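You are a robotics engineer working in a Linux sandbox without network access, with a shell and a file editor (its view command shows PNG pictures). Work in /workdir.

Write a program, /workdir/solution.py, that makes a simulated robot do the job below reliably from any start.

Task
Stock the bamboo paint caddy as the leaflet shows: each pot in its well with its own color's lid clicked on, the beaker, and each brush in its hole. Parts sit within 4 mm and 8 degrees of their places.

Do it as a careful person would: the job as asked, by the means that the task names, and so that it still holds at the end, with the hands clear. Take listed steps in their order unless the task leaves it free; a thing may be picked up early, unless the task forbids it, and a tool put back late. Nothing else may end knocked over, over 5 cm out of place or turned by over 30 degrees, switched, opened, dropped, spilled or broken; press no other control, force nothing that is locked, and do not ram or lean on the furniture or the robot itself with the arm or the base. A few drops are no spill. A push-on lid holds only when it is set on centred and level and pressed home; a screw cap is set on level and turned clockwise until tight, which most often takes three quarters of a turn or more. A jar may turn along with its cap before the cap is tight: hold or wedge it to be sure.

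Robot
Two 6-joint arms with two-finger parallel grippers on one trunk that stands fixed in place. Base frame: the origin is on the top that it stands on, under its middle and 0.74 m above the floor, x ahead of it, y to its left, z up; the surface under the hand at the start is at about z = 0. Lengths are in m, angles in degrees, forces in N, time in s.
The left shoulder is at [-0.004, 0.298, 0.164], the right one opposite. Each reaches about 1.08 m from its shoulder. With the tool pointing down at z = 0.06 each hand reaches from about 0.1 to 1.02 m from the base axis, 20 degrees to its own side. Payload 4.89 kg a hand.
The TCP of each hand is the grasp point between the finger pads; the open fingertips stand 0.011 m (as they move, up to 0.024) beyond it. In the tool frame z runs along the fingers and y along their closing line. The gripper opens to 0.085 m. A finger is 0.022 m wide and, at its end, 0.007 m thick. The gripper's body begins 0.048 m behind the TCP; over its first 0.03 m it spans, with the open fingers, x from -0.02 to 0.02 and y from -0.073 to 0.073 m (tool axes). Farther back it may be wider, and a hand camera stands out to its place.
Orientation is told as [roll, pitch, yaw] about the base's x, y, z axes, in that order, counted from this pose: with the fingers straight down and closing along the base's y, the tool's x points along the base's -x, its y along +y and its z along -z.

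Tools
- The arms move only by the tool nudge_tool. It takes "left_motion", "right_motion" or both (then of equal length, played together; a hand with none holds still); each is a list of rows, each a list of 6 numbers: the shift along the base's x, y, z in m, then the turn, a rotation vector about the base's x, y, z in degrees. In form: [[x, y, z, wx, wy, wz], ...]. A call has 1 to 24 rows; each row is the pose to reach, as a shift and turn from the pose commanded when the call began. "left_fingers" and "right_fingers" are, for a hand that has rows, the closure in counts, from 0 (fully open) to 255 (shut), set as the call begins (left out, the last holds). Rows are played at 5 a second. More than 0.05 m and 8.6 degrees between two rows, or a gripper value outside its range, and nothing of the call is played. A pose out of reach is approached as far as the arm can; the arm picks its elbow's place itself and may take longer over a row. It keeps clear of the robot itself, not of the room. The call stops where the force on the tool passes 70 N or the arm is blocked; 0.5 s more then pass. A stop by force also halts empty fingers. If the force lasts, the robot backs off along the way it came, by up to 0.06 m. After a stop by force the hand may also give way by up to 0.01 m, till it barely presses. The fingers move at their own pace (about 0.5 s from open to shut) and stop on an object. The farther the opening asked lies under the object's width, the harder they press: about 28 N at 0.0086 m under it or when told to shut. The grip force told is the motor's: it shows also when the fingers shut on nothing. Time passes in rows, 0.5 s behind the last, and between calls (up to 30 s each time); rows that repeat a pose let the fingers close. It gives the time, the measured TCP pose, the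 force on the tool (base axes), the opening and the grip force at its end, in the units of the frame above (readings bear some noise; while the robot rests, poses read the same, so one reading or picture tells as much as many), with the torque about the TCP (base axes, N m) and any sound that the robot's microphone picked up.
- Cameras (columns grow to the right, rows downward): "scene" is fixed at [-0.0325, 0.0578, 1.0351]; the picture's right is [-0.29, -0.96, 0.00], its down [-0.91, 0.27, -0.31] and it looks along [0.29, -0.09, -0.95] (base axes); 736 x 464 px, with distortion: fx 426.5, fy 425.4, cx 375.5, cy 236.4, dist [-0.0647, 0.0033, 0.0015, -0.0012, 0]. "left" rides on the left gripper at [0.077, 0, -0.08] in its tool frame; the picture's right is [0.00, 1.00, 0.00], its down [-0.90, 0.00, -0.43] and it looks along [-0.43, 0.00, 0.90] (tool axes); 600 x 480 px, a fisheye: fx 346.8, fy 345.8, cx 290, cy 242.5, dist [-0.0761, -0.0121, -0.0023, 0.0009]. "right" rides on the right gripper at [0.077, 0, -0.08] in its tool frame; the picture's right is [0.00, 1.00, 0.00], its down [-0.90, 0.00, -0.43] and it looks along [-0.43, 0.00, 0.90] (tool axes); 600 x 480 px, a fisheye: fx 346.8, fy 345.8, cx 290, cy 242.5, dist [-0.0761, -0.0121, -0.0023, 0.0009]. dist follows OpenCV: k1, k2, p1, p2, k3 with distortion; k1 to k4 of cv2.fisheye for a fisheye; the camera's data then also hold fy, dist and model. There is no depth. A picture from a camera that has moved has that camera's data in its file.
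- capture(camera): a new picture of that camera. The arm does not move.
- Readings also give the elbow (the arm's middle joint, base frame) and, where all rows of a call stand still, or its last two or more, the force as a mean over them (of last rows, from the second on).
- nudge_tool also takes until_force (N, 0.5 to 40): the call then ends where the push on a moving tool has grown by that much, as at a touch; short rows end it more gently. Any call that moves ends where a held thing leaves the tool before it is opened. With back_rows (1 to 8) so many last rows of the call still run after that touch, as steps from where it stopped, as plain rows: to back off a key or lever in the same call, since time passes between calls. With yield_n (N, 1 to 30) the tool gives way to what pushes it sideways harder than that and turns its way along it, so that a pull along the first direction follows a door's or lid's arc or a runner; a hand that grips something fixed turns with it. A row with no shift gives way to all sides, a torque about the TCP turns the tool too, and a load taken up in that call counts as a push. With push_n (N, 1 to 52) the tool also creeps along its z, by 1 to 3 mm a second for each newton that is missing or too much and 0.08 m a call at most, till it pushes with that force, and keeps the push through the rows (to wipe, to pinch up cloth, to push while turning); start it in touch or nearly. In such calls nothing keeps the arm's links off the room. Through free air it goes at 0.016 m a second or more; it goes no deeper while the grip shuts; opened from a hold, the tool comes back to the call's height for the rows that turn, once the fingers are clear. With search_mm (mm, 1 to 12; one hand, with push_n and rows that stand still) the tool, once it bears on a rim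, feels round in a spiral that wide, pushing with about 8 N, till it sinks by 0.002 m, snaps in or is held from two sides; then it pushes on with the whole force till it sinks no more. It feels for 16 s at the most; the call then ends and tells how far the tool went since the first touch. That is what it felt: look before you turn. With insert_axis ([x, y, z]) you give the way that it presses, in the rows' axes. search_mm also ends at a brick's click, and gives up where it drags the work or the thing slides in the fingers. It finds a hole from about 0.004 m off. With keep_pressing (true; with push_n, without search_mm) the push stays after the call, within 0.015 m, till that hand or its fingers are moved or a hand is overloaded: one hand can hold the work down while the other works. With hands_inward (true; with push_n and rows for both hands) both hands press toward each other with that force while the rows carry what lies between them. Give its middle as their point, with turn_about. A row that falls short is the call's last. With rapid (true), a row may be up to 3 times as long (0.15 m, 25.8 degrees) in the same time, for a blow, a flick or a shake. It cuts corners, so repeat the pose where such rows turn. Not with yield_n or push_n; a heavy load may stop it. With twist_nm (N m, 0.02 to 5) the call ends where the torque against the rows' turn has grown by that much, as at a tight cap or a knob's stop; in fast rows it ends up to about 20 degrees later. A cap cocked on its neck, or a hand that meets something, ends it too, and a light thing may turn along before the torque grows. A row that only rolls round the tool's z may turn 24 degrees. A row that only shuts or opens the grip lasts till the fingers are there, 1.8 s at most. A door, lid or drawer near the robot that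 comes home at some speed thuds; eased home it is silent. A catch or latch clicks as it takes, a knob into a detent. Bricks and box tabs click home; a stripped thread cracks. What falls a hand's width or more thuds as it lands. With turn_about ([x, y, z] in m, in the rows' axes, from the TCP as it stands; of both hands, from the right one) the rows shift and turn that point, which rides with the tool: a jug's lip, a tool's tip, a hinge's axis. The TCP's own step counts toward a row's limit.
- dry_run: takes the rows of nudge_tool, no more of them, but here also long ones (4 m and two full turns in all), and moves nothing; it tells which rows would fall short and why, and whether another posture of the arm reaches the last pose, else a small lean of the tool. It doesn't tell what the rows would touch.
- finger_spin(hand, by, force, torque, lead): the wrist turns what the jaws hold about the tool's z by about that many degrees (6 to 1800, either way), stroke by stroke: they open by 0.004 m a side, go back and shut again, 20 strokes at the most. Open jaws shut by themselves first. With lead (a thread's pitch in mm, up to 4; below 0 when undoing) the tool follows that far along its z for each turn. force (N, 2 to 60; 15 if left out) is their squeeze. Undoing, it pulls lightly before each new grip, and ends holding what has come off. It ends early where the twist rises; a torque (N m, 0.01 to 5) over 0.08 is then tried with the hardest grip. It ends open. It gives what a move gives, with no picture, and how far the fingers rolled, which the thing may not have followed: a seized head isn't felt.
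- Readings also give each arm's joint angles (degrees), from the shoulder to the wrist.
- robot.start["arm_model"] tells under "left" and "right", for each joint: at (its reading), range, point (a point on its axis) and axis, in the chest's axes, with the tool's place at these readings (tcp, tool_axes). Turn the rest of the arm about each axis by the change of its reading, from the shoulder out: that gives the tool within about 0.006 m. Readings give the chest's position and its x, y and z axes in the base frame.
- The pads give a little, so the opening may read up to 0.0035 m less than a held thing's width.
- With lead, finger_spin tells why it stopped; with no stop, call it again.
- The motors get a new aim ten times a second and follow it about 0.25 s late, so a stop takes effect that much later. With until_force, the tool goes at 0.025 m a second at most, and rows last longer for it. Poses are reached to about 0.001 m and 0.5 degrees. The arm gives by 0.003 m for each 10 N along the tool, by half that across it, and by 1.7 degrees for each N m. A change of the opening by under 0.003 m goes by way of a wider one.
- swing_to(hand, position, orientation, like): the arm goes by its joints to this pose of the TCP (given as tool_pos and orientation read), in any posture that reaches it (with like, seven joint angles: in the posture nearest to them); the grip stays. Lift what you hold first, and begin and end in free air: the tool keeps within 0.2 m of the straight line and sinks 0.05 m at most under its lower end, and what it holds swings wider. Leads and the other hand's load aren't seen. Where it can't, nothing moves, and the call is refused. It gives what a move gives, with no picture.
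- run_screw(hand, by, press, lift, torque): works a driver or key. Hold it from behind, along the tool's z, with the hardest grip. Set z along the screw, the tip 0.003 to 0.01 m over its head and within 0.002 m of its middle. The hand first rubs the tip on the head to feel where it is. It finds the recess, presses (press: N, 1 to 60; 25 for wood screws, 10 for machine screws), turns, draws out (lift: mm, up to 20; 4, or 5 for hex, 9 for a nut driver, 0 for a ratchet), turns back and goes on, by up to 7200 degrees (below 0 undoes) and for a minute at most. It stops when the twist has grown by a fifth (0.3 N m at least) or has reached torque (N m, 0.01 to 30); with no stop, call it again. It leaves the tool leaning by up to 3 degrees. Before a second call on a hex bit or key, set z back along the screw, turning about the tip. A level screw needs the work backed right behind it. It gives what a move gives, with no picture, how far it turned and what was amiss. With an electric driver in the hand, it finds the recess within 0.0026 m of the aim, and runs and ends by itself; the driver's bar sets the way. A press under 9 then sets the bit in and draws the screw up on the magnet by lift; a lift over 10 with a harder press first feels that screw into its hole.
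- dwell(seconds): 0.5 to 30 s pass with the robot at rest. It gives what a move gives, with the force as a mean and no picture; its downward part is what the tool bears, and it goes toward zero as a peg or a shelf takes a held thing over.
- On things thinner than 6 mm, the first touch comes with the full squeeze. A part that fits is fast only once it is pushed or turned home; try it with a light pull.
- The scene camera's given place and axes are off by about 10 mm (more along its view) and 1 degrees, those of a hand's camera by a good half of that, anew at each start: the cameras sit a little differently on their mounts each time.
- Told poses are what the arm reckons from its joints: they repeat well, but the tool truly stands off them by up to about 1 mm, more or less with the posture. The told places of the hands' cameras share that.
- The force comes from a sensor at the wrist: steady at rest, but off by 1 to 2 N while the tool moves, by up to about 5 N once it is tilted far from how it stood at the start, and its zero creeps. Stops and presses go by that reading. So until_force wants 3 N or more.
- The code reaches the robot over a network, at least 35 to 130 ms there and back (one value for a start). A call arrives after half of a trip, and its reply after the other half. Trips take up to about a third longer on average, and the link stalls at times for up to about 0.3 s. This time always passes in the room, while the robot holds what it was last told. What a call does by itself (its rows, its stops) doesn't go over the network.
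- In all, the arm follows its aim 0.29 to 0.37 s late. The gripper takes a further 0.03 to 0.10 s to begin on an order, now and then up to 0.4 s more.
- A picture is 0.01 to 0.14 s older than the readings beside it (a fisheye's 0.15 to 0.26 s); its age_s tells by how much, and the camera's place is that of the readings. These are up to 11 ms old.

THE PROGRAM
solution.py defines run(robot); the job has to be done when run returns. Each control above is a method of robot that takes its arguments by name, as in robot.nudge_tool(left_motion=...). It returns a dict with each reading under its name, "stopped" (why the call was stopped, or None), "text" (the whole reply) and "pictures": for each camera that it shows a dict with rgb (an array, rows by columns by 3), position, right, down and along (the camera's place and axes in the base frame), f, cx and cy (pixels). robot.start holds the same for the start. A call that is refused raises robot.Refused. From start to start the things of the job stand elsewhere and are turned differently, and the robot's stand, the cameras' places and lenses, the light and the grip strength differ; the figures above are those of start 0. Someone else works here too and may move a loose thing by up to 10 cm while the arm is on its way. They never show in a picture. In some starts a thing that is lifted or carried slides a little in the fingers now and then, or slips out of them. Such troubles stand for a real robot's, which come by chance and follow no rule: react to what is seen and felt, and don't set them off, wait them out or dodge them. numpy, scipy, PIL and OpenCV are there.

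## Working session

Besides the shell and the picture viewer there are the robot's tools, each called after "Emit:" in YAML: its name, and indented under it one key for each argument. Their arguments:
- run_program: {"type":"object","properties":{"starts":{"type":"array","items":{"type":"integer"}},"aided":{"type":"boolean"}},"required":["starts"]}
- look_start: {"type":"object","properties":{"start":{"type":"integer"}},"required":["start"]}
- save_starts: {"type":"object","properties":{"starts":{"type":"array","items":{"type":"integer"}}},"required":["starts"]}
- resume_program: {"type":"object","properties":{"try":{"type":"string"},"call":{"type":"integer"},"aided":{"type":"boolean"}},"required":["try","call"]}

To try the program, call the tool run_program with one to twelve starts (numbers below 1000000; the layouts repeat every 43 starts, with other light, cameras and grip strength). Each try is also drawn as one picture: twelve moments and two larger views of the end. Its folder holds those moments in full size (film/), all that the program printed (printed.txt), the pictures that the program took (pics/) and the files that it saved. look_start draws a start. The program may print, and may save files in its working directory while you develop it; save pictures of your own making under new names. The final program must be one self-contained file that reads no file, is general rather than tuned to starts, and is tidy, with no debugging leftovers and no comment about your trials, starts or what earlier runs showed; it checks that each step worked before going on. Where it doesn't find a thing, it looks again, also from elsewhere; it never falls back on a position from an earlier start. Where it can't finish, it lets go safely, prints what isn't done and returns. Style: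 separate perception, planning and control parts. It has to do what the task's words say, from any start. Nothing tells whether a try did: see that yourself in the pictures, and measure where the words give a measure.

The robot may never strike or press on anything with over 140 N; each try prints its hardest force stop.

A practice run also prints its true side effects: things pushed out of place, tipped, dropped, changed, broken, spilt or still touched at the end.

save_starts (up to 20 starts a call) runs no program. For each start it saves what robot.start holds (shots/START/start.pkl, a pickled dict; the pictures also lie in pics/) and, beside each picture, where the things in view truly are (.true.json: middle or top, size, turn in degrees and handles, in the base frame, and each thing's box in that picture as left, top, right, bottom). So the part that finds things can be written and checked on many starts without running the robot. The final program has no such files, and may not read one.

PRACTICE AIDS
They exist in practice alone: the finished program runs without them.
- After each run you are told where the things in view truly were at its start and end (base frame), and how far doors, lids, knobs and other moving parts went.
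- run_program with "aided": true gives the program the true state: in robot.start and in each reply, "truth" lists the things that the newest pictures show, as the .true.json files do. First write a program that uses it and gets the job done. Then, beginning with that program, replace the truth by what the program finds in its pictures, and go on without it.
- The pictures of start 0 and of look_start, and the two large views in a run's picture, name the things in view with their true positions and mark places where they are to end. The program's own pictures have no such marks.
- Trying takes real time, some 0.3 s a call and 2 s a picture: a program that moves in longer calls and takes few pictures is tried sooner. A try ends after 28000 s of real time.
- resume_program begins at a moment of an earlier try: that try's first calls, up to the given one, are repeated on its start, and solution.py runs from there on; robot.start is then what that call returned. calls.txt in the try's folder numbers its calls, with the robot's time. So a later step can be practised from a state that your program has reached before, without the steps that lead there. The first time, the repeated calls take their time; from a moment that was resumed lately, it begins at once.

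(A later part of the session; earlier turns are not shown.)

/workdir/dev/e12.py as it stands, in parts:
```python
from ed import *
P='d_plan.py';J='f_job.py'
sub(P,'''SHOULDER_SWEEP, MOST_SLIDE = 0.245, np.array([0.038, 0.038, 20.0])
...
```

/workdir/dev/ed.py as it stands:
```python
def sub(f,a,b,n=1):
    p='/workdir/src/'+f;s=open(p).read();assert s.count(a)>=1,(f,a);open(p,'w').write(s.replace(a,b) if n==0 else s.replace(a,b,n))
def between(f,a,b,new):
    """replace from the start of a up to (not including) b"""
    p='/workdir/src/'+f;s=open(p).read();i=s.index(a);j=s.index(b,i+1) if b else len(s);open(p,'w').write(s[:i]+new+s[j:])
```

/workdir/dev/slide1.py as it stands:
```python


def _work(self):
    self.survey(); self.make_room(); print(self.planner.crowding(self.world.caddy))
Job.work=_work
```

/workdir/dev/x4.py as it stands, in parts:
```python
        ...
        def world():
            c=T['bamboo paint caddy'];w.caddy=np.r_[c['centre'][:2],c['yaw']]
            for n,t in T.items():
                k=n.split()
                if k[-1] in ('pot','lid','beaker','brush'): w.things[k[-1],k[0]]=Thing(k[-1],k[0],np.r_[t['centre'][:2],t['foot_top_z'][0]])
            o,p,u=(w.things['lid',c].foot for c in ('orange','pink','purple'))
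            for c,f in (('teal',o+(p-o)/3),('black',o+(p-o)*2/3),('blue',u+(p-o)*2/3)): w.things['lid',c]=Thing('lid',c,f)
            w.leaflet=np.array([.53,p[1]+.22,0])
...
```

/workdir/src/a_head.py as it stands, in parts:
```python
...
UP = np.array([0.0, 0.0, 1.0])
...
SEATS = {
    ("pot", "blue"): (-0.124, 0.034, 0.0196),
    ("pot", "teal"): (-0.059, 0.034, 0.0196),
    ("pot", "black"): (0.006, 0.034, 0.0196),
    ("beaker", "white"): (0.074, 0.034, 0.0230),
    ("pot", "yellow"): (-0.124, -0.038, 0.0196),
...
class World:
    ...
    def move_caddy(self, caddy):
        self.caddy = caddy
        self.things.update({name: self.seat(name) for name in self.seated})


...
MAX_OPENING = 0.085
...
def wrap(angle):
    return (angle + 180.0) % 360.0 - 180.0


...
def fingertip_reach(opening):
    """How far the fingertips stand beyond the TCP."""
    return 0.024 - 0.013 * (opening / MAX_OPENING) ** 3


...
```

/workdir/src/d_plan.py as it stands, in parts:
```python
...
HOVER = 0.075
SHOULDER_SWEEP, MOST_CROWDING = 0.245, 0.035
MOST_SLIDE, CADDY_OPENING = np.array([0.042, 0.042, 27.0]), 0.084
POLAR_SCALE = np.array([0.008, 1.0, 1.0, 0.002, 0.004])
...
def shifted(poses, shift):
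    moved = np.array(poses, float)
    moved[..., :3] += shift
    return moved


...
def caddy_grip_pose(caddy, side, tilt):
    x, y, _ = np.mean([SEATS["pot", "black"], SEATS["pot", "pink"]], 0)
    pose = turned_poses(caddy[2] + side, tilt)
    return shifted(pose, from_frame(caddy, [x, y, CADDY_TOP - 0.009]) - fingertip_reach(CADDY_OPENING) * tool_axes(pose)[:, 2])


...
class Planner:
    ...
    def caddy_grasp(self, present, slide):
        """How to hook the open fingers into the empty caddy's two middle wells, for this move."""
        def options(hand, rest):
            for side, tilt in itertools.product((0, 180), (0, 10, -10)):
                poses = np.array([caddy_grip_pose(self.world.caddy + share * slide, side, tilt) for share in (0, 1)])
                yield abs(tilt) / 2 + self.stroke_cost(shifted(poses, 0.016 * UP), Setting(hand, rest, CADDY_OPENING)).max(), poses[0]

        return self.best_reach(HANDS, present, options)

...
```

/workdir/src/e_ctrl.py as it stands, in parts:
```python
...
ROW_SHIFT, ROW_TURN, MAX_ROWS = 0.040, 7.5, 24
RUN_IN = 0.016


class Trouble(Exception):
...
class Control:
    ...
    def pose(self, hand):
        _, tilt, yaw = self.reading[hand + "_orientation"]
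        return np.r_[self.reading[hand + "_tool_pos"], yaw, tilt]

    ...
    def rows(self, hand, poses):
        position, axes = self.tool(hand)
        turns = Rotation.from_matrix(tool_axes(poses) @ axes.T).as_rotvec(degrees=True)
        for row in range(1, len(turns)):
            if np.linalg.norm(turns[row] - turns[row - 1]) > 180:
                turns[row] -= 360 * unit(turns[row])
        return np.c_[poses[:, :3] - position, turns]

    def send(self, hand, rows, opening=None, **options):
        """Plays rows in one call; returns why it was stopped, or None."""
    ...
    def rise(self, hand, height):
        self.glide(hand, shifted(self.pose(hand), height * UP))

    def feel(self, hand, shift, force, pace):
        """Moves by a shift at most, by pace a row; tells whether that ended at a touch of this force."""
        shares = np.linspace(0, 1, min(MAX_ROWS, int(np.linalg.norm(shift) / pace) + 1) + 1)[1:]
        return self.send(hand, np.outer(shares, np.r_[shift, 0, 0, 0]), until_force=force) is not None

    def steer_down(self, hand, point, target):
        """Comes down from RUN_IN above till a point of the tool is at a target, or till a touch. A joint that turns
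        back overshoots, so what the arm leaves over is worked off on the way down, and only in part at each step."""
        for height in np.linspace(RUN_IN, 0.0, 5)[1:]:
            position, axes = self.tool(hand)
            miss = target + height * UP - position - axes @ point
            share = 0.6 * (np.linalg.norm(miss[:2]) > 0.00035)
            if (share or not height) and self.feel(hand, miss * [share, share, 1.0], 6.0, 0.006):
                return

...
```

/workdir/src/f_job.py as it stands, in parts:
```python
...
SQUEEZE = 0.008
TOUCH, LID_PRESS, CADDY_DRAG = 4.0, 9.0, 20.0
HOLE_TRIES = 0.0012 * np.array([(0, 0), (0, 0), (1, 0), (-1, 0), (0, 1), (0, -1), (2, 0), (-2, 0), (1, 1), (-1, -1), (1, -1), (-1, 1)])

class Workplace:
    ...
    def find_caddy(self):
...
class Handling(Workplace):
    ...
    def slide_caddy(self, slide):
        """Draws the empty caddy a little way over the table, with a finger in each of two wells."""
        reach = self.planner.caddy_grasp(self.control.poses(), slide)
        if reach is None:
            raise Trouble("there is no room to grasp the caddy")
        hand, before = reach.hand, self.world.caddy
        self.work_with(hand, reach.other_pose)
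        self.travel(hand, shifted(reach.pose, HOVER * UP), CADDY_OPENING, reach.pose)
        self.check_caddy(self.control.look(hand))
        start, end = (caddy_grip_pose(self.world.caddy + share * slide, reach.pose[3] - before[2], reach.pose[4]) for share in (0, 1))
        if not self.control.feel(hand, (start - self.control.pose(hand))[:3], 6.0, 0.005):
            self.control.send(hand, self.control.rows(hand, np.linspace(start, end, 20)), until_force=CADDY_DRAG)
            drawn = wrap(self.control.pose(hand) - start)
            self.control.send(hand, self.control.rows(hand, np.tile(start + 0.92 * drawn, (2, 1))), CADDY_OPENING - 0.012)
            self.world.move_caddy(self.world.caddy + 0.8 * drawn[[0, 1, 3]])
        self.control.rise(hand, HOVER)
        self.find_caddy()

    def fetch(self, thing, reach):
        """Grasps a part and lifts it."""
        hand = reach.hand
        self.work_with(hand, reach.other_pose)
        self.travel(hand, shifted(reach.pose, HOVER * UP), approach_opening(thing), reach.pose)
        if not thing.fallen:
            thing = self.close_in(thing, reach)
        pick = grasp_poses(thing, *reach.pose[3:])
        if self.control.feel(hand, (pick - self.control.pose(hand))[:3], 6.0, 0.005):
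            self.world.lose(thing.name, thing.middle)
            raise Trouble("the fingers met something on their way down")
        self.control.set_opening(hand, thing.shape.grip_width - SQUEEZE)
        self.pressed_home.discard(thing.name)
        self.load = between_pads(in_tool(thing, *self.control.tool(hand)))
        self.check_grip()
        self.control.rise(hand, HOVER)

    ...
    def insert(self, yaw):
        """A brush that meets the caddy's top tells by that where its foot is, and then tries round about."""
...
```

```bash
cd /workdir; for s in 5 6 12; do echo == $s; grep -A5 "# caddy" runs/021_start$s/spy.txt | cut -c1-200; done; python - <<'E'
import sys; sys.path.insert(0,'dev')
from ed import *
sub('d_plan.py','np.mean([SEATS["pot", "black"], SEATS["pot", "pink"]], 0)','np.mean([SEATS["pot", "pink"], SEATS["pot", "purple"]], 0)')
sub('d_plan.py','itertools.product((0, 180), (0, 10, -10))','itertools.product((90, -90), (0, 10, -10))')
sub('d_plan.py','np.array([0.042, 0.042, 27.0]), 0.084','np.array([0.040, 0.040, 24.0]), 0.070')
sub('f_job.py','np.linspace(start, end, 20)), until_force=CADDY_DRAG)','np.linspace(start, end, 20)), MAX_OPENING, until_force=CADDY_DRAG)')
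sub('f_job.py','CADDY_OPENING - 0.012','CADDY_OPENING')
sub('d_plan.py','fingertip_reach(CADDY_OPENING)','fingertip_reach(MAX_OPENING)')
sub('d_plan.py','CADDY_TOP - 0.009','CADDY_TOP - 0.007')
E
sh dev/mk.sh dev/slide1.py
```

```text
== 5
   # caddy [ 246.4 -202.6  195.1]
76 157.6 r 16 [0.2399, -0.2016, 0.0265] [-0.1, -0.2, 14.7] F [-0.1, -0.5, 0.5] w 0.0852 0.1
77 162.2 r 20 [0.2417, -0.1572, 0.0269] [0.2, 0.0, -10.9] F [-0.5, -4.0, 4.6] w 0.0848 0.0
78 163.2 r 2 [0.2403, -0.1622, 0.0261] [0.1, 0.1, -9.4] F [-1.8, -2.5, 1.6] w 0.0724 0.1
79 165.1 r 6 [0.2409, -0.1611, 0.1014] [-0.2, 0.1, -9.5] F [-0.4, -0.5, -0.6] w 0.072 0.1
80 dry_run
== 6
   # caddy [ 182.5 -115.4  264.2]
54 112.5 r 16 [0.1802, -0.1207, 0.0262] [0.0, 0.0, 84.3] F [-0.1, -0.7, 0.2] w 0.0851 0.0
55 117.2 r 20 [0.1917, -0.0813, 0.0279] [-0.1, 0.4, 97.3] F [-0.2, -7.5, 4.7] w 0.0845 1.7
56 118.2 r 2 [0.1922, -0.0808, 0.0315] [-1.0, -0.2, 96.8] F [1.3, 2.7, 10.5] w 0.0749 3.8
57 120.0 r 6 [0.1902, -0.0829, 0.1017] [1.2, 0.1, 96.8] F [0.4, -0.1, 0.1] w 0.0723 0.0
58 dry_run
== 12
   # caddy [ 201.9 -186.5  190.4]
82 177.0 r 16 [0.1956, -0.1856, 0.0264] [0.0, -0.1, 10.6] F [0.6, 0.2, 0.9] w 0.0851 0.0
83 181.7 r 20 [0.2165, -0.1524, 0.0271] [0.1, -0.1, -9.3] F [-2.9, -1.1, 5.2] w 0.0847 0.1
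84 183.5 r 2 [0.2172, -0.1536, 0.0308] [1.2, -0.5, -8.5] F [1.1, 2.5, 12.6] w 0.0757 5.1
85 185.5 r 6 [0.2157, -0.155, 0.1013] [-1.2, 0.2, -8.5] F [0.6, 0.3, 0.4] w 0.0724 0.2
86 dry_run
2127 solution.py
```

Emit:
run_program:
  starts: [12]
  aided: true

```text
start 12: the program ran to its end; ended at 133 s after 63 calls; force stops 0; side effects: none; picture: runs/022_start12/film.png
truly, at the start (base frame, m): bamboo paint caddy middle [0.202, -0.186, 0.012], turned -170.0 degrees; yellow paint pot middle [0.114, 0.082, 0.018], turned -127.0 degrees; orange paint pot middle [0.289, -0.008, 0.018], turned -1.0 degrees; pink paint pot middle [0.293, 0.202, 0.018], turned -18.0 degrees; purple paint pot middle [0.427, -0.09, 0.018], turned -133.0 degrees; blue paint pot middle [0.328, 0.101, 0.018], turned -133.0 degrees; teal paint pot middle [0.231, 0.067, 0.018], turned -119.0 degrees; black paint pot middle [0.113, -0.021, 0.018], turned 92.0 degrees; white beaker middle [0.61, 0.065, 0.031], turned 45.0 degrees; red mop brush middle [0.339, -0.546, 0.081], turned -86.0 degrees; green filbert brush middle [0.279, -0.55, 0.076], turned -86.0 degrees; blue detail brush middle [0.399, -0.542, 0.071], turned -86.0 degrees; yellow pot lid middle [0.289, -0.463, 0.024], turned -93.0 degrees; orange pot lid middle [0.216, -0.38, 0.024], turned -93.0 degrees; pink pot lid middle [0.45, -0.394, 0.024], turned -93.0 degrees; purple pot lid middle [0.211, -0.458, 0.024], turned -93.0 degrees
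truly, at the end (base frame, m): bamboo paint caddy middle [0.229, -0.161, 0.012], turned 176.0 degrees; yellow paint pot middle [0.114, 0.082, 0.018], turned -127.0 degrees; orange paint pot middle [0.289, -0.008, 0.018], turned -1.0 degrees; pink paint pot middle [0.293, 0.202, 0.018], turned -18.0 degrees; purple paint pot middle [0.427, -0.09, 0.018], turned -133.0 degrees; blue paint pot middle [0.328, 0.101, 0.018], turned -133.0 degrees; teal paint pot middle [0.231, 0.067, 0.018], turned -119.0 degrees; black paint pot middle [0.113, -0.021, 0.018], turned 92.0 degrees; white beaker middle [0.61, 0.065, 0.031], turned 45.0 degrees; red mop brush middle [0.339, -0.546, 0.081], turned -86.0 degrees; green filbert brush middle [0.279, -0.55, 0.076], turned -86.0 degrees; blue detail brush middle [0.399, -0.542, 0.071], turned -86.0 degrees; yellow pot lid middle [0.289, -0.463, 0.024], turned -93.0 degrees; orange pot lid middle [0.216, -0.38, 0.024], turned -93.0 degrees; pink pot lid middle [0.45, -0.394, 0.024], turned -93.0 degrees; purple pot lid middle [0.211, -0.458, 0.024], turned -93.0 degrees
0.022520491783058233
Not done: black pot, teal pot, blue pot, purple pot, pink pot, orange pot, yellow pot, bla
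```

```bash
cd /workdir; grep -A5 "# caddy" runs/022_start12/spy.txt | cut -c1-200
```

```text
   # caddy [ 202.1 -186.1  190.8]
53 115.9 r 16 [0.1576, -0.1561, 0.0279] [0.0, 0.2, 100.6] F [0.0, 0.3, 0.8] w 0.07 0.0
54 120.7 r 20 [0.2034, -0.1206, 0.0302] [-0.6, 0.0, 77.5] F [-3.0, -2.1, 7.3] w 0.0851 0.0
55 122.5 r 2 [0.2011, -0.1225, 0.0319] [-0.6, 0.0, 78.4] F [1.5, -1.6, 10.8] w 0.0733 4.2
56 124.5 r 6 [0.1991, -0.1236, 0.103] [1.2, -0.3, 78.8] F [0.2, 0.1, -0.4] w 0.07 0.1
57 dry_run
```

View /workdir/runs/022_start12/film.png

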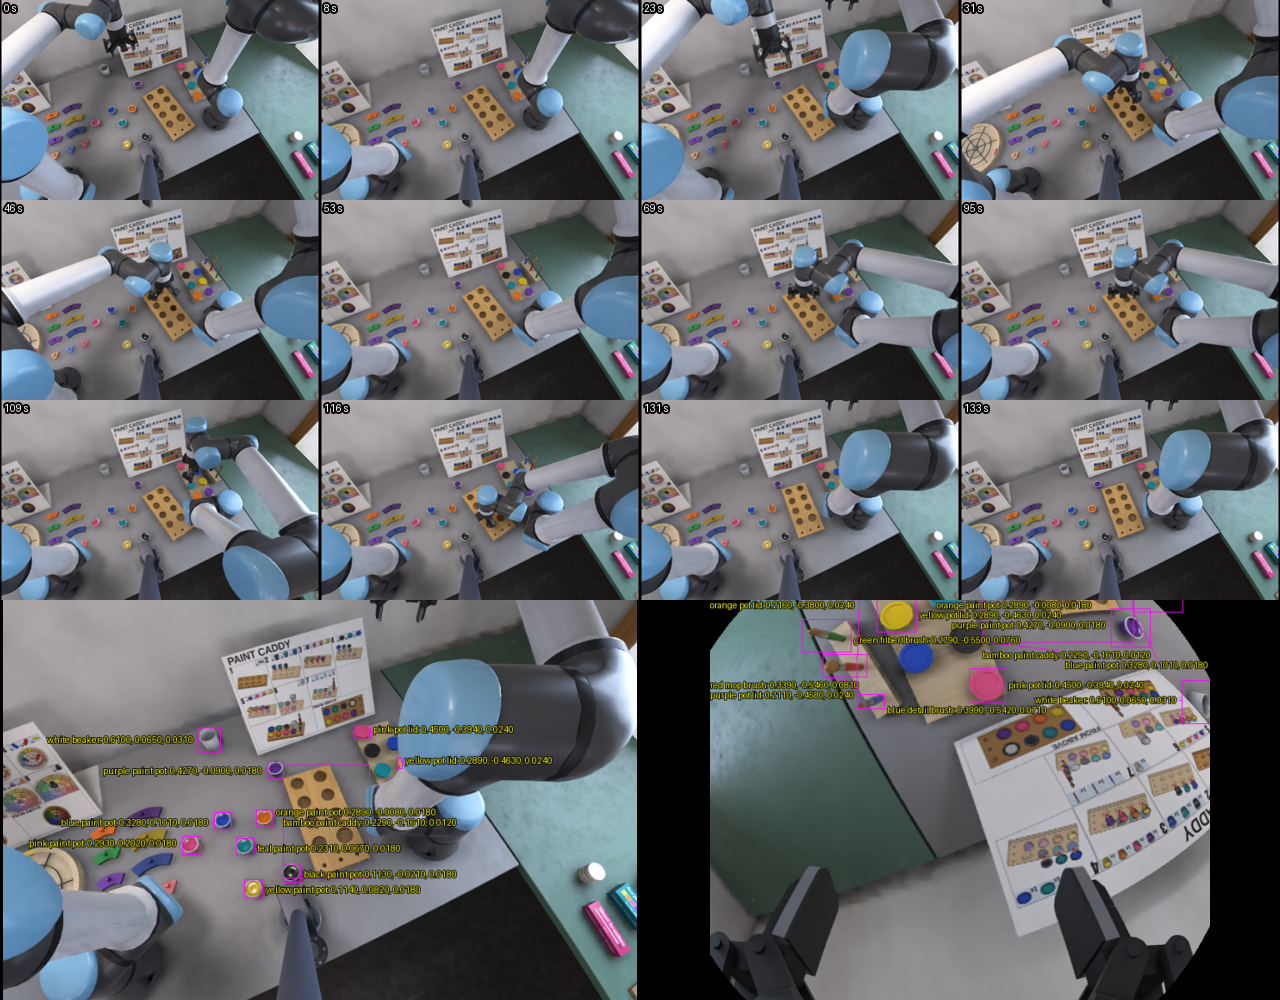

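```bash
cd /workdir; python - <<'E'
import sys; sys.path.insert(0,'dev')
from ed import *
sub('d_plan.py','np.array([0.040, 0.040, 24.0]), 0.070','np.array([0.040, 0.040, 25.0]), 0.077')
sub('d_plan.py',"into the empty caddy's two middle wells","into two wells of the empty caddy")
between('f_job.py','        if not self.control.feel(hand, (start - self.control.pose(hand))[:3], 6.0, 0.005):\n            self.control.send','    def fetch(self','''        if not self.control.feel(hand, (start - self.control.pose(hand))[:3], BUMP, 0.005):
            self.control.send(hand, self.control.rows(hand, np.linspace(start, end, 20)), MAX_OPENING, until_force=CADDY_DRAG)
            drawn = wrap(self.control.pose(hand) - start)
            self.world.move_caddy(self.world.caddy + 0.8 * drawn[[0, 1, 3]])
            eased = shifted(start + 0.93 * drawn, 0.004 * UP)
            self.control.send(hand, self.control.rows(hand, np.array([eased, eased])), CADDY_OPENING)
        self.control.rise(hand, HOVER)
        self.find_caddy()

''')
sub('f_job.py','(pick - self.control.pose(hand))[:3], 6.0, 0.005)','(pick - self.control.pose(hand))[:3], BUMP, 0.005)')
sub('e_ctrl.py','miss * [share, share, 1.0], 6.0, 0.006)','miss * [share, share, 1.0], BUMP, 0.006)')
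sub('e_ctrl.py','RUN_IN = 0.016\n','RUN_IN = 0.016\nTOUCH, BUMP, LID_PRESS, CADDY_DRAG = 4.0, 6.0, 9.0, 20.0\n')
sub('f_job.py','TOUCH, LID_PRESS, CADDY_DRAG = 4.0, 9.0, 20.0\n','')
E
sh dev/mk.sh; cat dev/pl3.py; nproc
```

```text
2123 solution.py
from data import *
import time,sys
from multiprocessing import Pool
LEAF=pickle.load(open('/workdir/dev/leaf.pkl','rb')) if os.path.exists('/workdir/dev/leaf.pkl') else {}
def true_world(s):
    w=tworld(truth(s));p=w.things['lid','pink'].foot
    w.leaflet=LEAF.get(s,np.array([.53,p[1]+.21,0]));w.clutter=pickle.load(open(f"clutter{s}.pkl","rb")) if os.path.exists(f"clutter{s}.pkl") else np.vstack([t.rims(12,.012) for t in w.things.values() if t.kind=="lid"])
    return w
def sim(s):
    w=true_world(s);P=Planner(start(s),w);t=time.time();out=[];pres={h:P.rest_poses(h)[0] for h in HANDS}
    def go(h,goal,opening,load=None):
        ok=P.route(pres[h],goal,Setting(h,pres[other(h)],opening,load,(load.name,) if load else ()),0) is not None
        if ok: pres[h]=goal
        return ok
    def park(h,rest):
        return go(other(h),rest,.06) or go(h,P.rest_poses(h)[0],.06) and go(other(h),rest,.06)
    sl=P.caddy_slide()
    if sl.any():
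        r=P.caddy_grasp(pres,sl);out.append(f'slide {sl*[1e3,1e3,1]} {P.crowding(w.caddy):.3f}->{P.crowding(w.caddy+sl):.3f} {r and (r.hand,r.pose[4])}');w.caddy=w.caddy+sl
    for step in LEAFLET_STEPS:
      for name in sorted(step,key=lambda n:n[0]=='brush' and P.crowding(w.caddy,[n[1]])):
        th=w.things[name];foot=w.seat(name);r=P.pick(pres,th)
        if r is None: out.append('###')
        else:
            h=r.hand;txt=h[0].upper()+(f'{r.pose[4]:.0f}' if r.pose[4] else '')+('(%.0f)'%r.cost if r.cost>12 else '')
            if not park(h,r.other_pose): txt+='!o'
            if not go(h,shifted(r.pose,HOVER*UP),approach_opening(th)): txt+='!p'
            load=in_tool(th,r.pose[:3],tool_axes(r.pose));q=P.place(h,pres,load,foot)
            if q is None: txt+='!!'
            else:
                if not park(h,q.other_pose): txt+='!O'
                if not go(h,sighting_poses(q.pose),th.shape.grip_width,load): txt+='!c'
                pres[h]=shifted(q.pose,HOVER*UP)
            out.append(txt)
        w.things[name]=w.seat(name)
    return f"{s} {' '.join(out)} {round(time.time()-t)}s"
if __name__=='__main__':
    with Pool(2) as p:
        for r in p.imap(sim,[int(a) for a in sys.argv[1:]] or range(43)): print(r,flush=True)
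2
```

```bash
cd /workdir; cat src/b1_view.py src/b2_fit.py
```

```text
# ======================================================================================
# Perception
# ======================================================================================

class View:
    """One picture of a hand camera, with the pose of the tool that carried it."""

    def __init__(self, picture, position, axes, opening, mount, cast=None):
        self.rgb = cv2.GaussianBlur(np.asarray(picture["rgb"], np.float32), (0, 0), 0.7)
        self.focal = np.array([picture["f"], picture["fy"]])
        self.middle = np.array([picture["cx"], picture["cy"]])
        self.distortion = np.r_[np.asarray(picture["dist"], float)[::-1], 1.0]
        self.position, self.axes, self.opening = position, axes, opening
        self.eye, self.eye_axes = self.camera(mount)
        self.free = self.unhidden()
        self.cast = colour_cast(self.rgb[self.free > 0][::7]) if cast is None else cast
        self.rgb /= self.cast

    def camera(self, mount):
        """The mount is the camera's shift and turn away from its nominal place, in its own axes."""
        return (self.position + self.axes @ (CAMERA_PLACE + CAMERA_AXES @ mount[:3]),
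                self.axes @ CAMERA_AXES @ turn(mount[3:]))

    def mounted(self, mount):
        view = copy.copy(self)
        view.eye, view.eye_axes = self.camera(mount)
        return view

    def project(self, points):
        local = (points - self.eye) @ self.eye_axes
        across = np.maximum(np.hypot(local[..., 0], local[..., 1]), 1e-9)
        angle = np.minimum(np.arctan2(across, local[..., 2]), 1.35)
        scale = angle * np.polyval(self.distortion, angle ** 2) / across
        return self.middle + self.focal * local[..., :2] * scale[..., None]

    def unhidden(self):
        """Mask of the pixels that lie inside the lens's circle and are not covered by the gripper or the mast."""
        mask = np.zeros(self.rgb.shape[:2], np.uint8)
        cv2.circle(mask, self.middle.astype(int).tolist(), int(0.93 * self.focal[0]), 1, -1)
        if (MAST_PLATE.mean(0) - self.eye) @ self.eye_axes[:, 2] > 0.02:
            self.fill(mask, MAST_PLATE, 0)
        half, tip = self.opening / 2, fingertip_reach(self.opening)
        sections = [(0.012, half - 0.001, half + 0.009, tip + 0.001), (0.012, half - 0.001, half + 0.016, tip - 0.036),
                    (0.019, half - 0.001, half + 0.033, tip - 0.040), (0.020, 0.003, 0.072, -0.075),
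                    (0.020, -0.04, 0.04, -0.070)]
        for side in (-1, 1):
            for pair in itertools.pairwise(sections):
                corners = [(x, side * y, z) for width, inner, outer, z in pair for x in (-width, width) for y in (inner, outer)]
                self.fill(mask, self.position + np.array(corners) @ self.axes.T, 0)
        return mask

    def fill(self, mask, corners, value):
        cv2.fillConvexPoly(mask, cv2.convexHull(self.project(corners).round().astype(np.int32)), value)

    def covered_by(self, things):
        """Mask of the pixels that these things cover."""
        mask = np.zeros_like(self.free)
        for thing in things:
            self.fill(mask, thing.rims(16, 0.003), 1)
        return mask

    def colours(self, points):
        return lookup(self.rgb, self.project(points))

    def sees(self, points, mask=None):
        return lookup(self.free if mask is None else mask, self.project(points), cv2.INTER_NEAREST) > 0


def lookup(image, pixels, interpolation=cv2.INTER_LINEAR):
    """Values of an image at an array of pixel positions; zero outside it."""
    grid = pixels.astype(np.float32).reshape(pixels.shape[0] if pixels.ndim > 1 else 1, -1, 2)
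    return cv2.remap(image, grid, None, interpolation).reshape(pixels.shape[:-1] + image.shape[2:])


def tint(rgb):
    """The colour without its brightness: zero for grey."""
    shade = np.log(rgb + 12)
    return shade - shade.mean(-1, keepdims=True)


def colour_cast(pixels):
    """The colour of what is grey in truth, which the table, the wall and the paper are."""
    grey = np.zeros(3)
    for spread in (0.25, 0.12, 0.08):
        alike = np.linalg.norm(tint(pixels) - grey, axis=-1) < spread
        if alike.mean() > 0.05:
            grey = np.median(tint(pixels[alike]), axis=0)
    return np.exp(grey)


PROFILE_STEP = 0.25


def slope(profiles):
    """Change per pixel along profiles that run outward across an edge."""
    return gaussian_filter1d(profiles, 0.7 / PROFILE_STEP, axis=1, order=1, mode="nearest") / PROFILE_STEP


def brightening(rgb):
    return slope(rgb[..., 0])


def whitening(rgb):
    return slope(rgb.min(-1))


def wood_ending(rgb):
    return slope(rgb[..., 2] - rgb[..., 0])


def any_change(rgb):
    change = slope(rgb)
    return np.linalg.norm(change - 0.4 * change.mean(-1, keepdims=True), axis=-1)


def bright_line(rgb):
    return -2 * slope(slope(rgb.mean(-1)))


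def colour_ending(hue):
    """A cue for the end of this hue, which the end of wood does not give."""
    off = wrap(hue - WOOD_HUE)
    way = np.exp(-1j * np.radians(WOOD_HUE + np.sign(off) * max(abs(off), 80)))

    def cue(rgb):
        strength = (chroma(rgb) * way).real
        just_inside = np.roll(strength, int(3.5 / PROFILE_STEP), axis=1)
        return slope(-strength) * (just_inside > 0)

    return cue


def chroma(rgb):
    """Colours as complex numbers: the angle is the hue, and white glare adds nothing."""
    return rgb @ np.exp(2j * np.pi * np.arange(3) / 3).astype(np.complex64)


def colourfulness(rgb, hue):
    turned = chroma(rgb) * np.complex64(np.exp(-1j * np.radians(hue)))
    return np.maximum(turned.real - 1.5 * abs(turned.imag), 0)


@dataclass(frozen=True)
class Edge:
    """A line that is to show in a view; seen from there, its outer side is right of its direction."""
    view: View
    points: np.ndarray
    directions: np.ndarray
    cue: callable
    shown: object = True

    def search(self, reach):
        """For each point: its pixel, the outward normal and the offset to the edge along it, both
        counted in tolerances, whether the point is in view, and whether an edge was found."""
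        view = self.view
        pixels = view.project(self.points)
        normals = unit(view.project(self.points + 1e-4 * self.directions) - pixels)[:, ::-1] * [-1, 1]
        scale = view.focal[0] / np.linalg.norm(self.points.mean(0) - view.eye)
        tolerance = max(0.9, 0.0005 * scale)
        width = max(2.2 * tolerance, reach * scale)
        count = int(width / PROFILE_STEP) + 14
        steps = PROFILE_STEP * np.arange(-count, count + 1)
        rgb = lookup(view.rgb, pixels[:, None] + steps[:, None] * normals[:, None])
        response = self.cue(rgb / (rgb.mean((1, 2), keepdims=True) + 20))
        response *= (response == maximum_filter(response, (1, 5))) & (abs(steps) <= width)
        offsets = steps[(response * np.exp(-0.5 * (steps / width) ** 2)).argmax(1)]
        seen = view.sees(self.points) & self.shown
        clear = lookup(view.free, pixels + offsets[:, None] * normals, cv2.INTER_NEAREST) > 0
        return pixels, normals / tolerance, offsets / tolerance, seen, seen & clear & (response.max(1) > 0.018)


@dataclass(frozen=True)
class Fit:
    """A fitted model; support is the share of its lines in view that truly show there."""
    value: object
    support: float
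    in_view: float


def best_of(fits):
    return max(fits, key=lambda fit: fit.support)


def fit_edges(model, outline, spread, reach):
    """Varies the numbers of model(numbers), each about zero with its spread, till its outline lies on the edges."""
    spread = np.asarray(spread, float)
    numbers = np.zeros(len(spread))
    for width in reach * np.array([1.0, 0.7, 0.3, 0.0]):
        edges = outline(model(numbers * spread))
        pixels, normals, offsets, seen, found = map(np.concatenate, zip(*(edge.search(width) for edge in edges)))
        if found.sum() < 6:
            return Fit(model(numbers * spread), 0.0, 0.0)
        effects = []
        for nudge in 0.01 * np.eye(len(spread)):
            moved = [edge.view.project(edge.points) for edge in outline(model((numbers + nudge) * spread))]
            effects.append(((np.vstack(moved) - pixels) * normals).sum(1) / 0.01)
        effects, misses = np.transpose(effects), offsets
        for scale in np.geomspace(max(0.8, np.percentile(abs(offsets[found]), 90)), 0.8, 12):
            weighted = effects.T * found / (1 + (misses / scale) ** 2) ** 2
            step = np.linalg.solve(weighted @ effects + np.eye(len(spread)), weighted @ offsets - numbers)
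            misses = offsets - effects @ step
        numbers = numbers + step
    shares = np.concatenate([np.ones(len(edge.points)) * edge.shown / len(edge.points) for edge in edges])
    return Fit(model(numbers * spread), shares @ (found & (abs(misses) < 1)) / (shares @ seen), shares @ seen / shares.sum())


def caddy_outline(caddy, view):
    """The rims of the wells and holes, and the caddy's border against the table."""
    rings = [circle(from_frame(caddy, [x, y, CADDY_TOP]), UP, radius, 32 if radius > 0.01 else 12)
             for x, y, radius in SEATS.values()]
    points, outward = map(np.vstack, zip(*rings))
    corners = from_frame(caddy, [[*(CADDY_HALF * signs), CADDY_TOP] for signs in ((1, -1), (1, 1), (-1, 1), (-1, -1))])
    sides = np.roll(corners, -1, axis=0) - corners
    border = (corners + np.linspace(0.04, 0.96, 24)[:, None, None] * sides).reshape(-1, 3)
    directions = np.tile(unit(sides), (24, 1))
    border[((view.eye - border) * np.cross(directions, UP)).sum(1) > 0, 2] = 0.0
    return [Edge(view, points, np.cross(UP, outward), brightening), Edge(view, border, directions, wood_ending)]


def fit_caddy(view, caddy, hiding=(), reach=0.008):
    covered = view.covered_by(hiding)

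    def outline(frame):
        return [replace(edge, shown=~view.sees(edge.points, covered)) for edge in caddy_outline(frame, view)]

    return fit_edges(lambda change: caddy + change, outline, (0.01, 0.01, 4.0), reach)


MOUNT_SPREAD = (0.005, 0.005, 0.005, 0.6, 0.6, 0.6)


def fit_mount(views, caddy, mount, reach):
    """The caddy's frame and the camera's mount that agree best with these views of one camera."""
    def outline(value):
        return [edge for view in views for edge in caddy_outline(value[0], view.mounted(value[1]))]

    return fit_edges(lambda change: (caddy + change[:3], mount + change[3:]), outline, (0.02, 0.02, 4.0) + MOUNT_SPREAD, reach)


def ring_edge(view, thing, rings, cue, pick=np.argmax):
    """In each direction the outermost of these rings (height, radius), or the innermost with argmin."""
    _, outward = circle(thing.foot, thing.axis, 0.0, 40)
    heights, radii = np.transpose(rings)
    eye = view.eye - thing.foot
    shown = pick((radii - (outward @ eye)[:, None]) / (eye @ thing.axis - heights), axis=1)
    return Edge(view, thing.at(heights[shown]) + radii[shown, None] * outward, np.cross(thing.axis, outward), cue)


def facing(view, thing):
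    """Directions across a thing's axis: toward the camera, and to the camera's right."""
    aside = unit(np.cross(thing.axis, view.eye - thing.foot))
    return np.cross(aside, thing.axis), aside


def flank_edge(view, thing, profile, heights, cue):
    """Both flanks, at these heights, of a turned shape whose profile is given as (height, radius)."""
    toward, aside = facing(view, thing)
    radii, above = (np.interp(heights + rise, *np.transpose(profile))[:, None] for rise in (0.0, 0.001))
    flare = (above - radii) / 0.001
    eye = view.eye - thing.at(heights)
    cosine = np.clip((radii + flare * (eye @ thing.axis)[:, None]) / (eye @ toward)[:, None], -1, 1)
    outward = [cosine * toward + side * np.sqrt(1 - cosine ** 2) * aside for side in (-1, 1)]
    return Edge(view, np.vstack([thing.at(heights) + radii * way for way in outward]),
                np.vstack([side * (thing.axis + flare * way) for side, way in zip((-1, 1), outward)]), cue)


def arc_edge(view, thing, height, radius, cue, sense=1):
    """The arc of a ring that faces the camera; its outer side is below it, or above it with sense -1."""
    toward, aside = facing(view, thing)
    angles = np.radians(np.linspace(-55, 55, 11))[:, None]
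    outward = np.cos(angles) * toward + np.sin(angles) * aside
    return Edge(view, thing.at(height) + radius * outward, sense * np.cross(thing.axis, outward), cue)


def thing_outline(thing, view, sunk):
    """The lines of a part that show well; a sunk one has its foot hidden in a well or hole."""
    aslant = unit(view.eye - thing.at(thing.shape.height)) @ thing.axis < np.cos(np.radians(15))
    if thing.kind == "lid":
        return [ring_edge(view, thing, LID_SIDE, any_change)]
    if thing.kind == "pot":
        top = [ring_edge(view, thing, POT_PAINT, whitening, np.argmin), ring_edge(view, thing, [POT_RIM], bright_line)]
        side = [arc_edge(view, thing, *POT_FOOT, any_change)]
    elif thing.kind == "beaker":
        top = [ring_edge(view, thing, [BEAKER_RIM], bright_line)]
        side = [arc_edge(view, thing, *BEAKER_WALL[0], any_change),
                flank_edge(view, thing, BEAKER_WALL, np.linspace(0.018, 0.055, 10), any_change)]
    else:
        cue, length = colour_ending(hue_of(thing.name)), thing.shape.height - BRUSH_HEAD
        profile = BRUSH_HANDLE + [(length, 0.0054)]
        top = []
        side = [arc_edge(view, thing, *profile[0], cue), arc_edge(view, thing, *profile[-1], cue, -1),
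                flank_edge(view, thing, profile, np.linspace(0.028 if sunk else 0.006, length - 0.012, 16), cue)]
    return top + [replace(edge, shown=aslant) for edge in side[sunk:]]


def fit_thing(views, thing, reach, lean=0.3):
    """Fits a standing part to its outlines; its height is known, and its axis to within lean."""
    pivot = thing.shape.grip_height

    def fit_from(shift):
        def moved(change):
            axis = turn([*change[3:], 0.0]) @ thing.axis
            return replace(thing, foot=thing.at(pivot) + shift + change[:3] - pivot * axis, axis=axis)

        return fit_edges(moved, lambda part: [edge for view in views for edge in thing_outline(part, view, True)],
                         (reach, reach, 0.0003, lean, lean), reach)

    fits = [fit_from(np.zeros(3))]
    if 0.15 < fits[0].support < 0.6:
        fits += [fit_from(reach * way) for way in level(np.arange(0.0, 360.0, 90.0))]
    return best_of(fits)


def fit_load(view, load, slide, swing):
    """Fits a held part, given in the tool's frame: it may slide and swing along the pads, but hardly across them."""
    pivot = load.shape.grip_height

    def moved(change):
        axis = turn([*change[3:], 0.0]) @ load.axis
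        return replace(load, foot=load.at(pivot) + change[:3] - pivot * axis, axis=axis)

    return fit_edges(moved, lambda part: thing_outline(in_base(part, view.position, view.axes), view, False),
                     (0.6 * slide, 0.0006, slide, 0.6, swing), 1.5 * slide)
```

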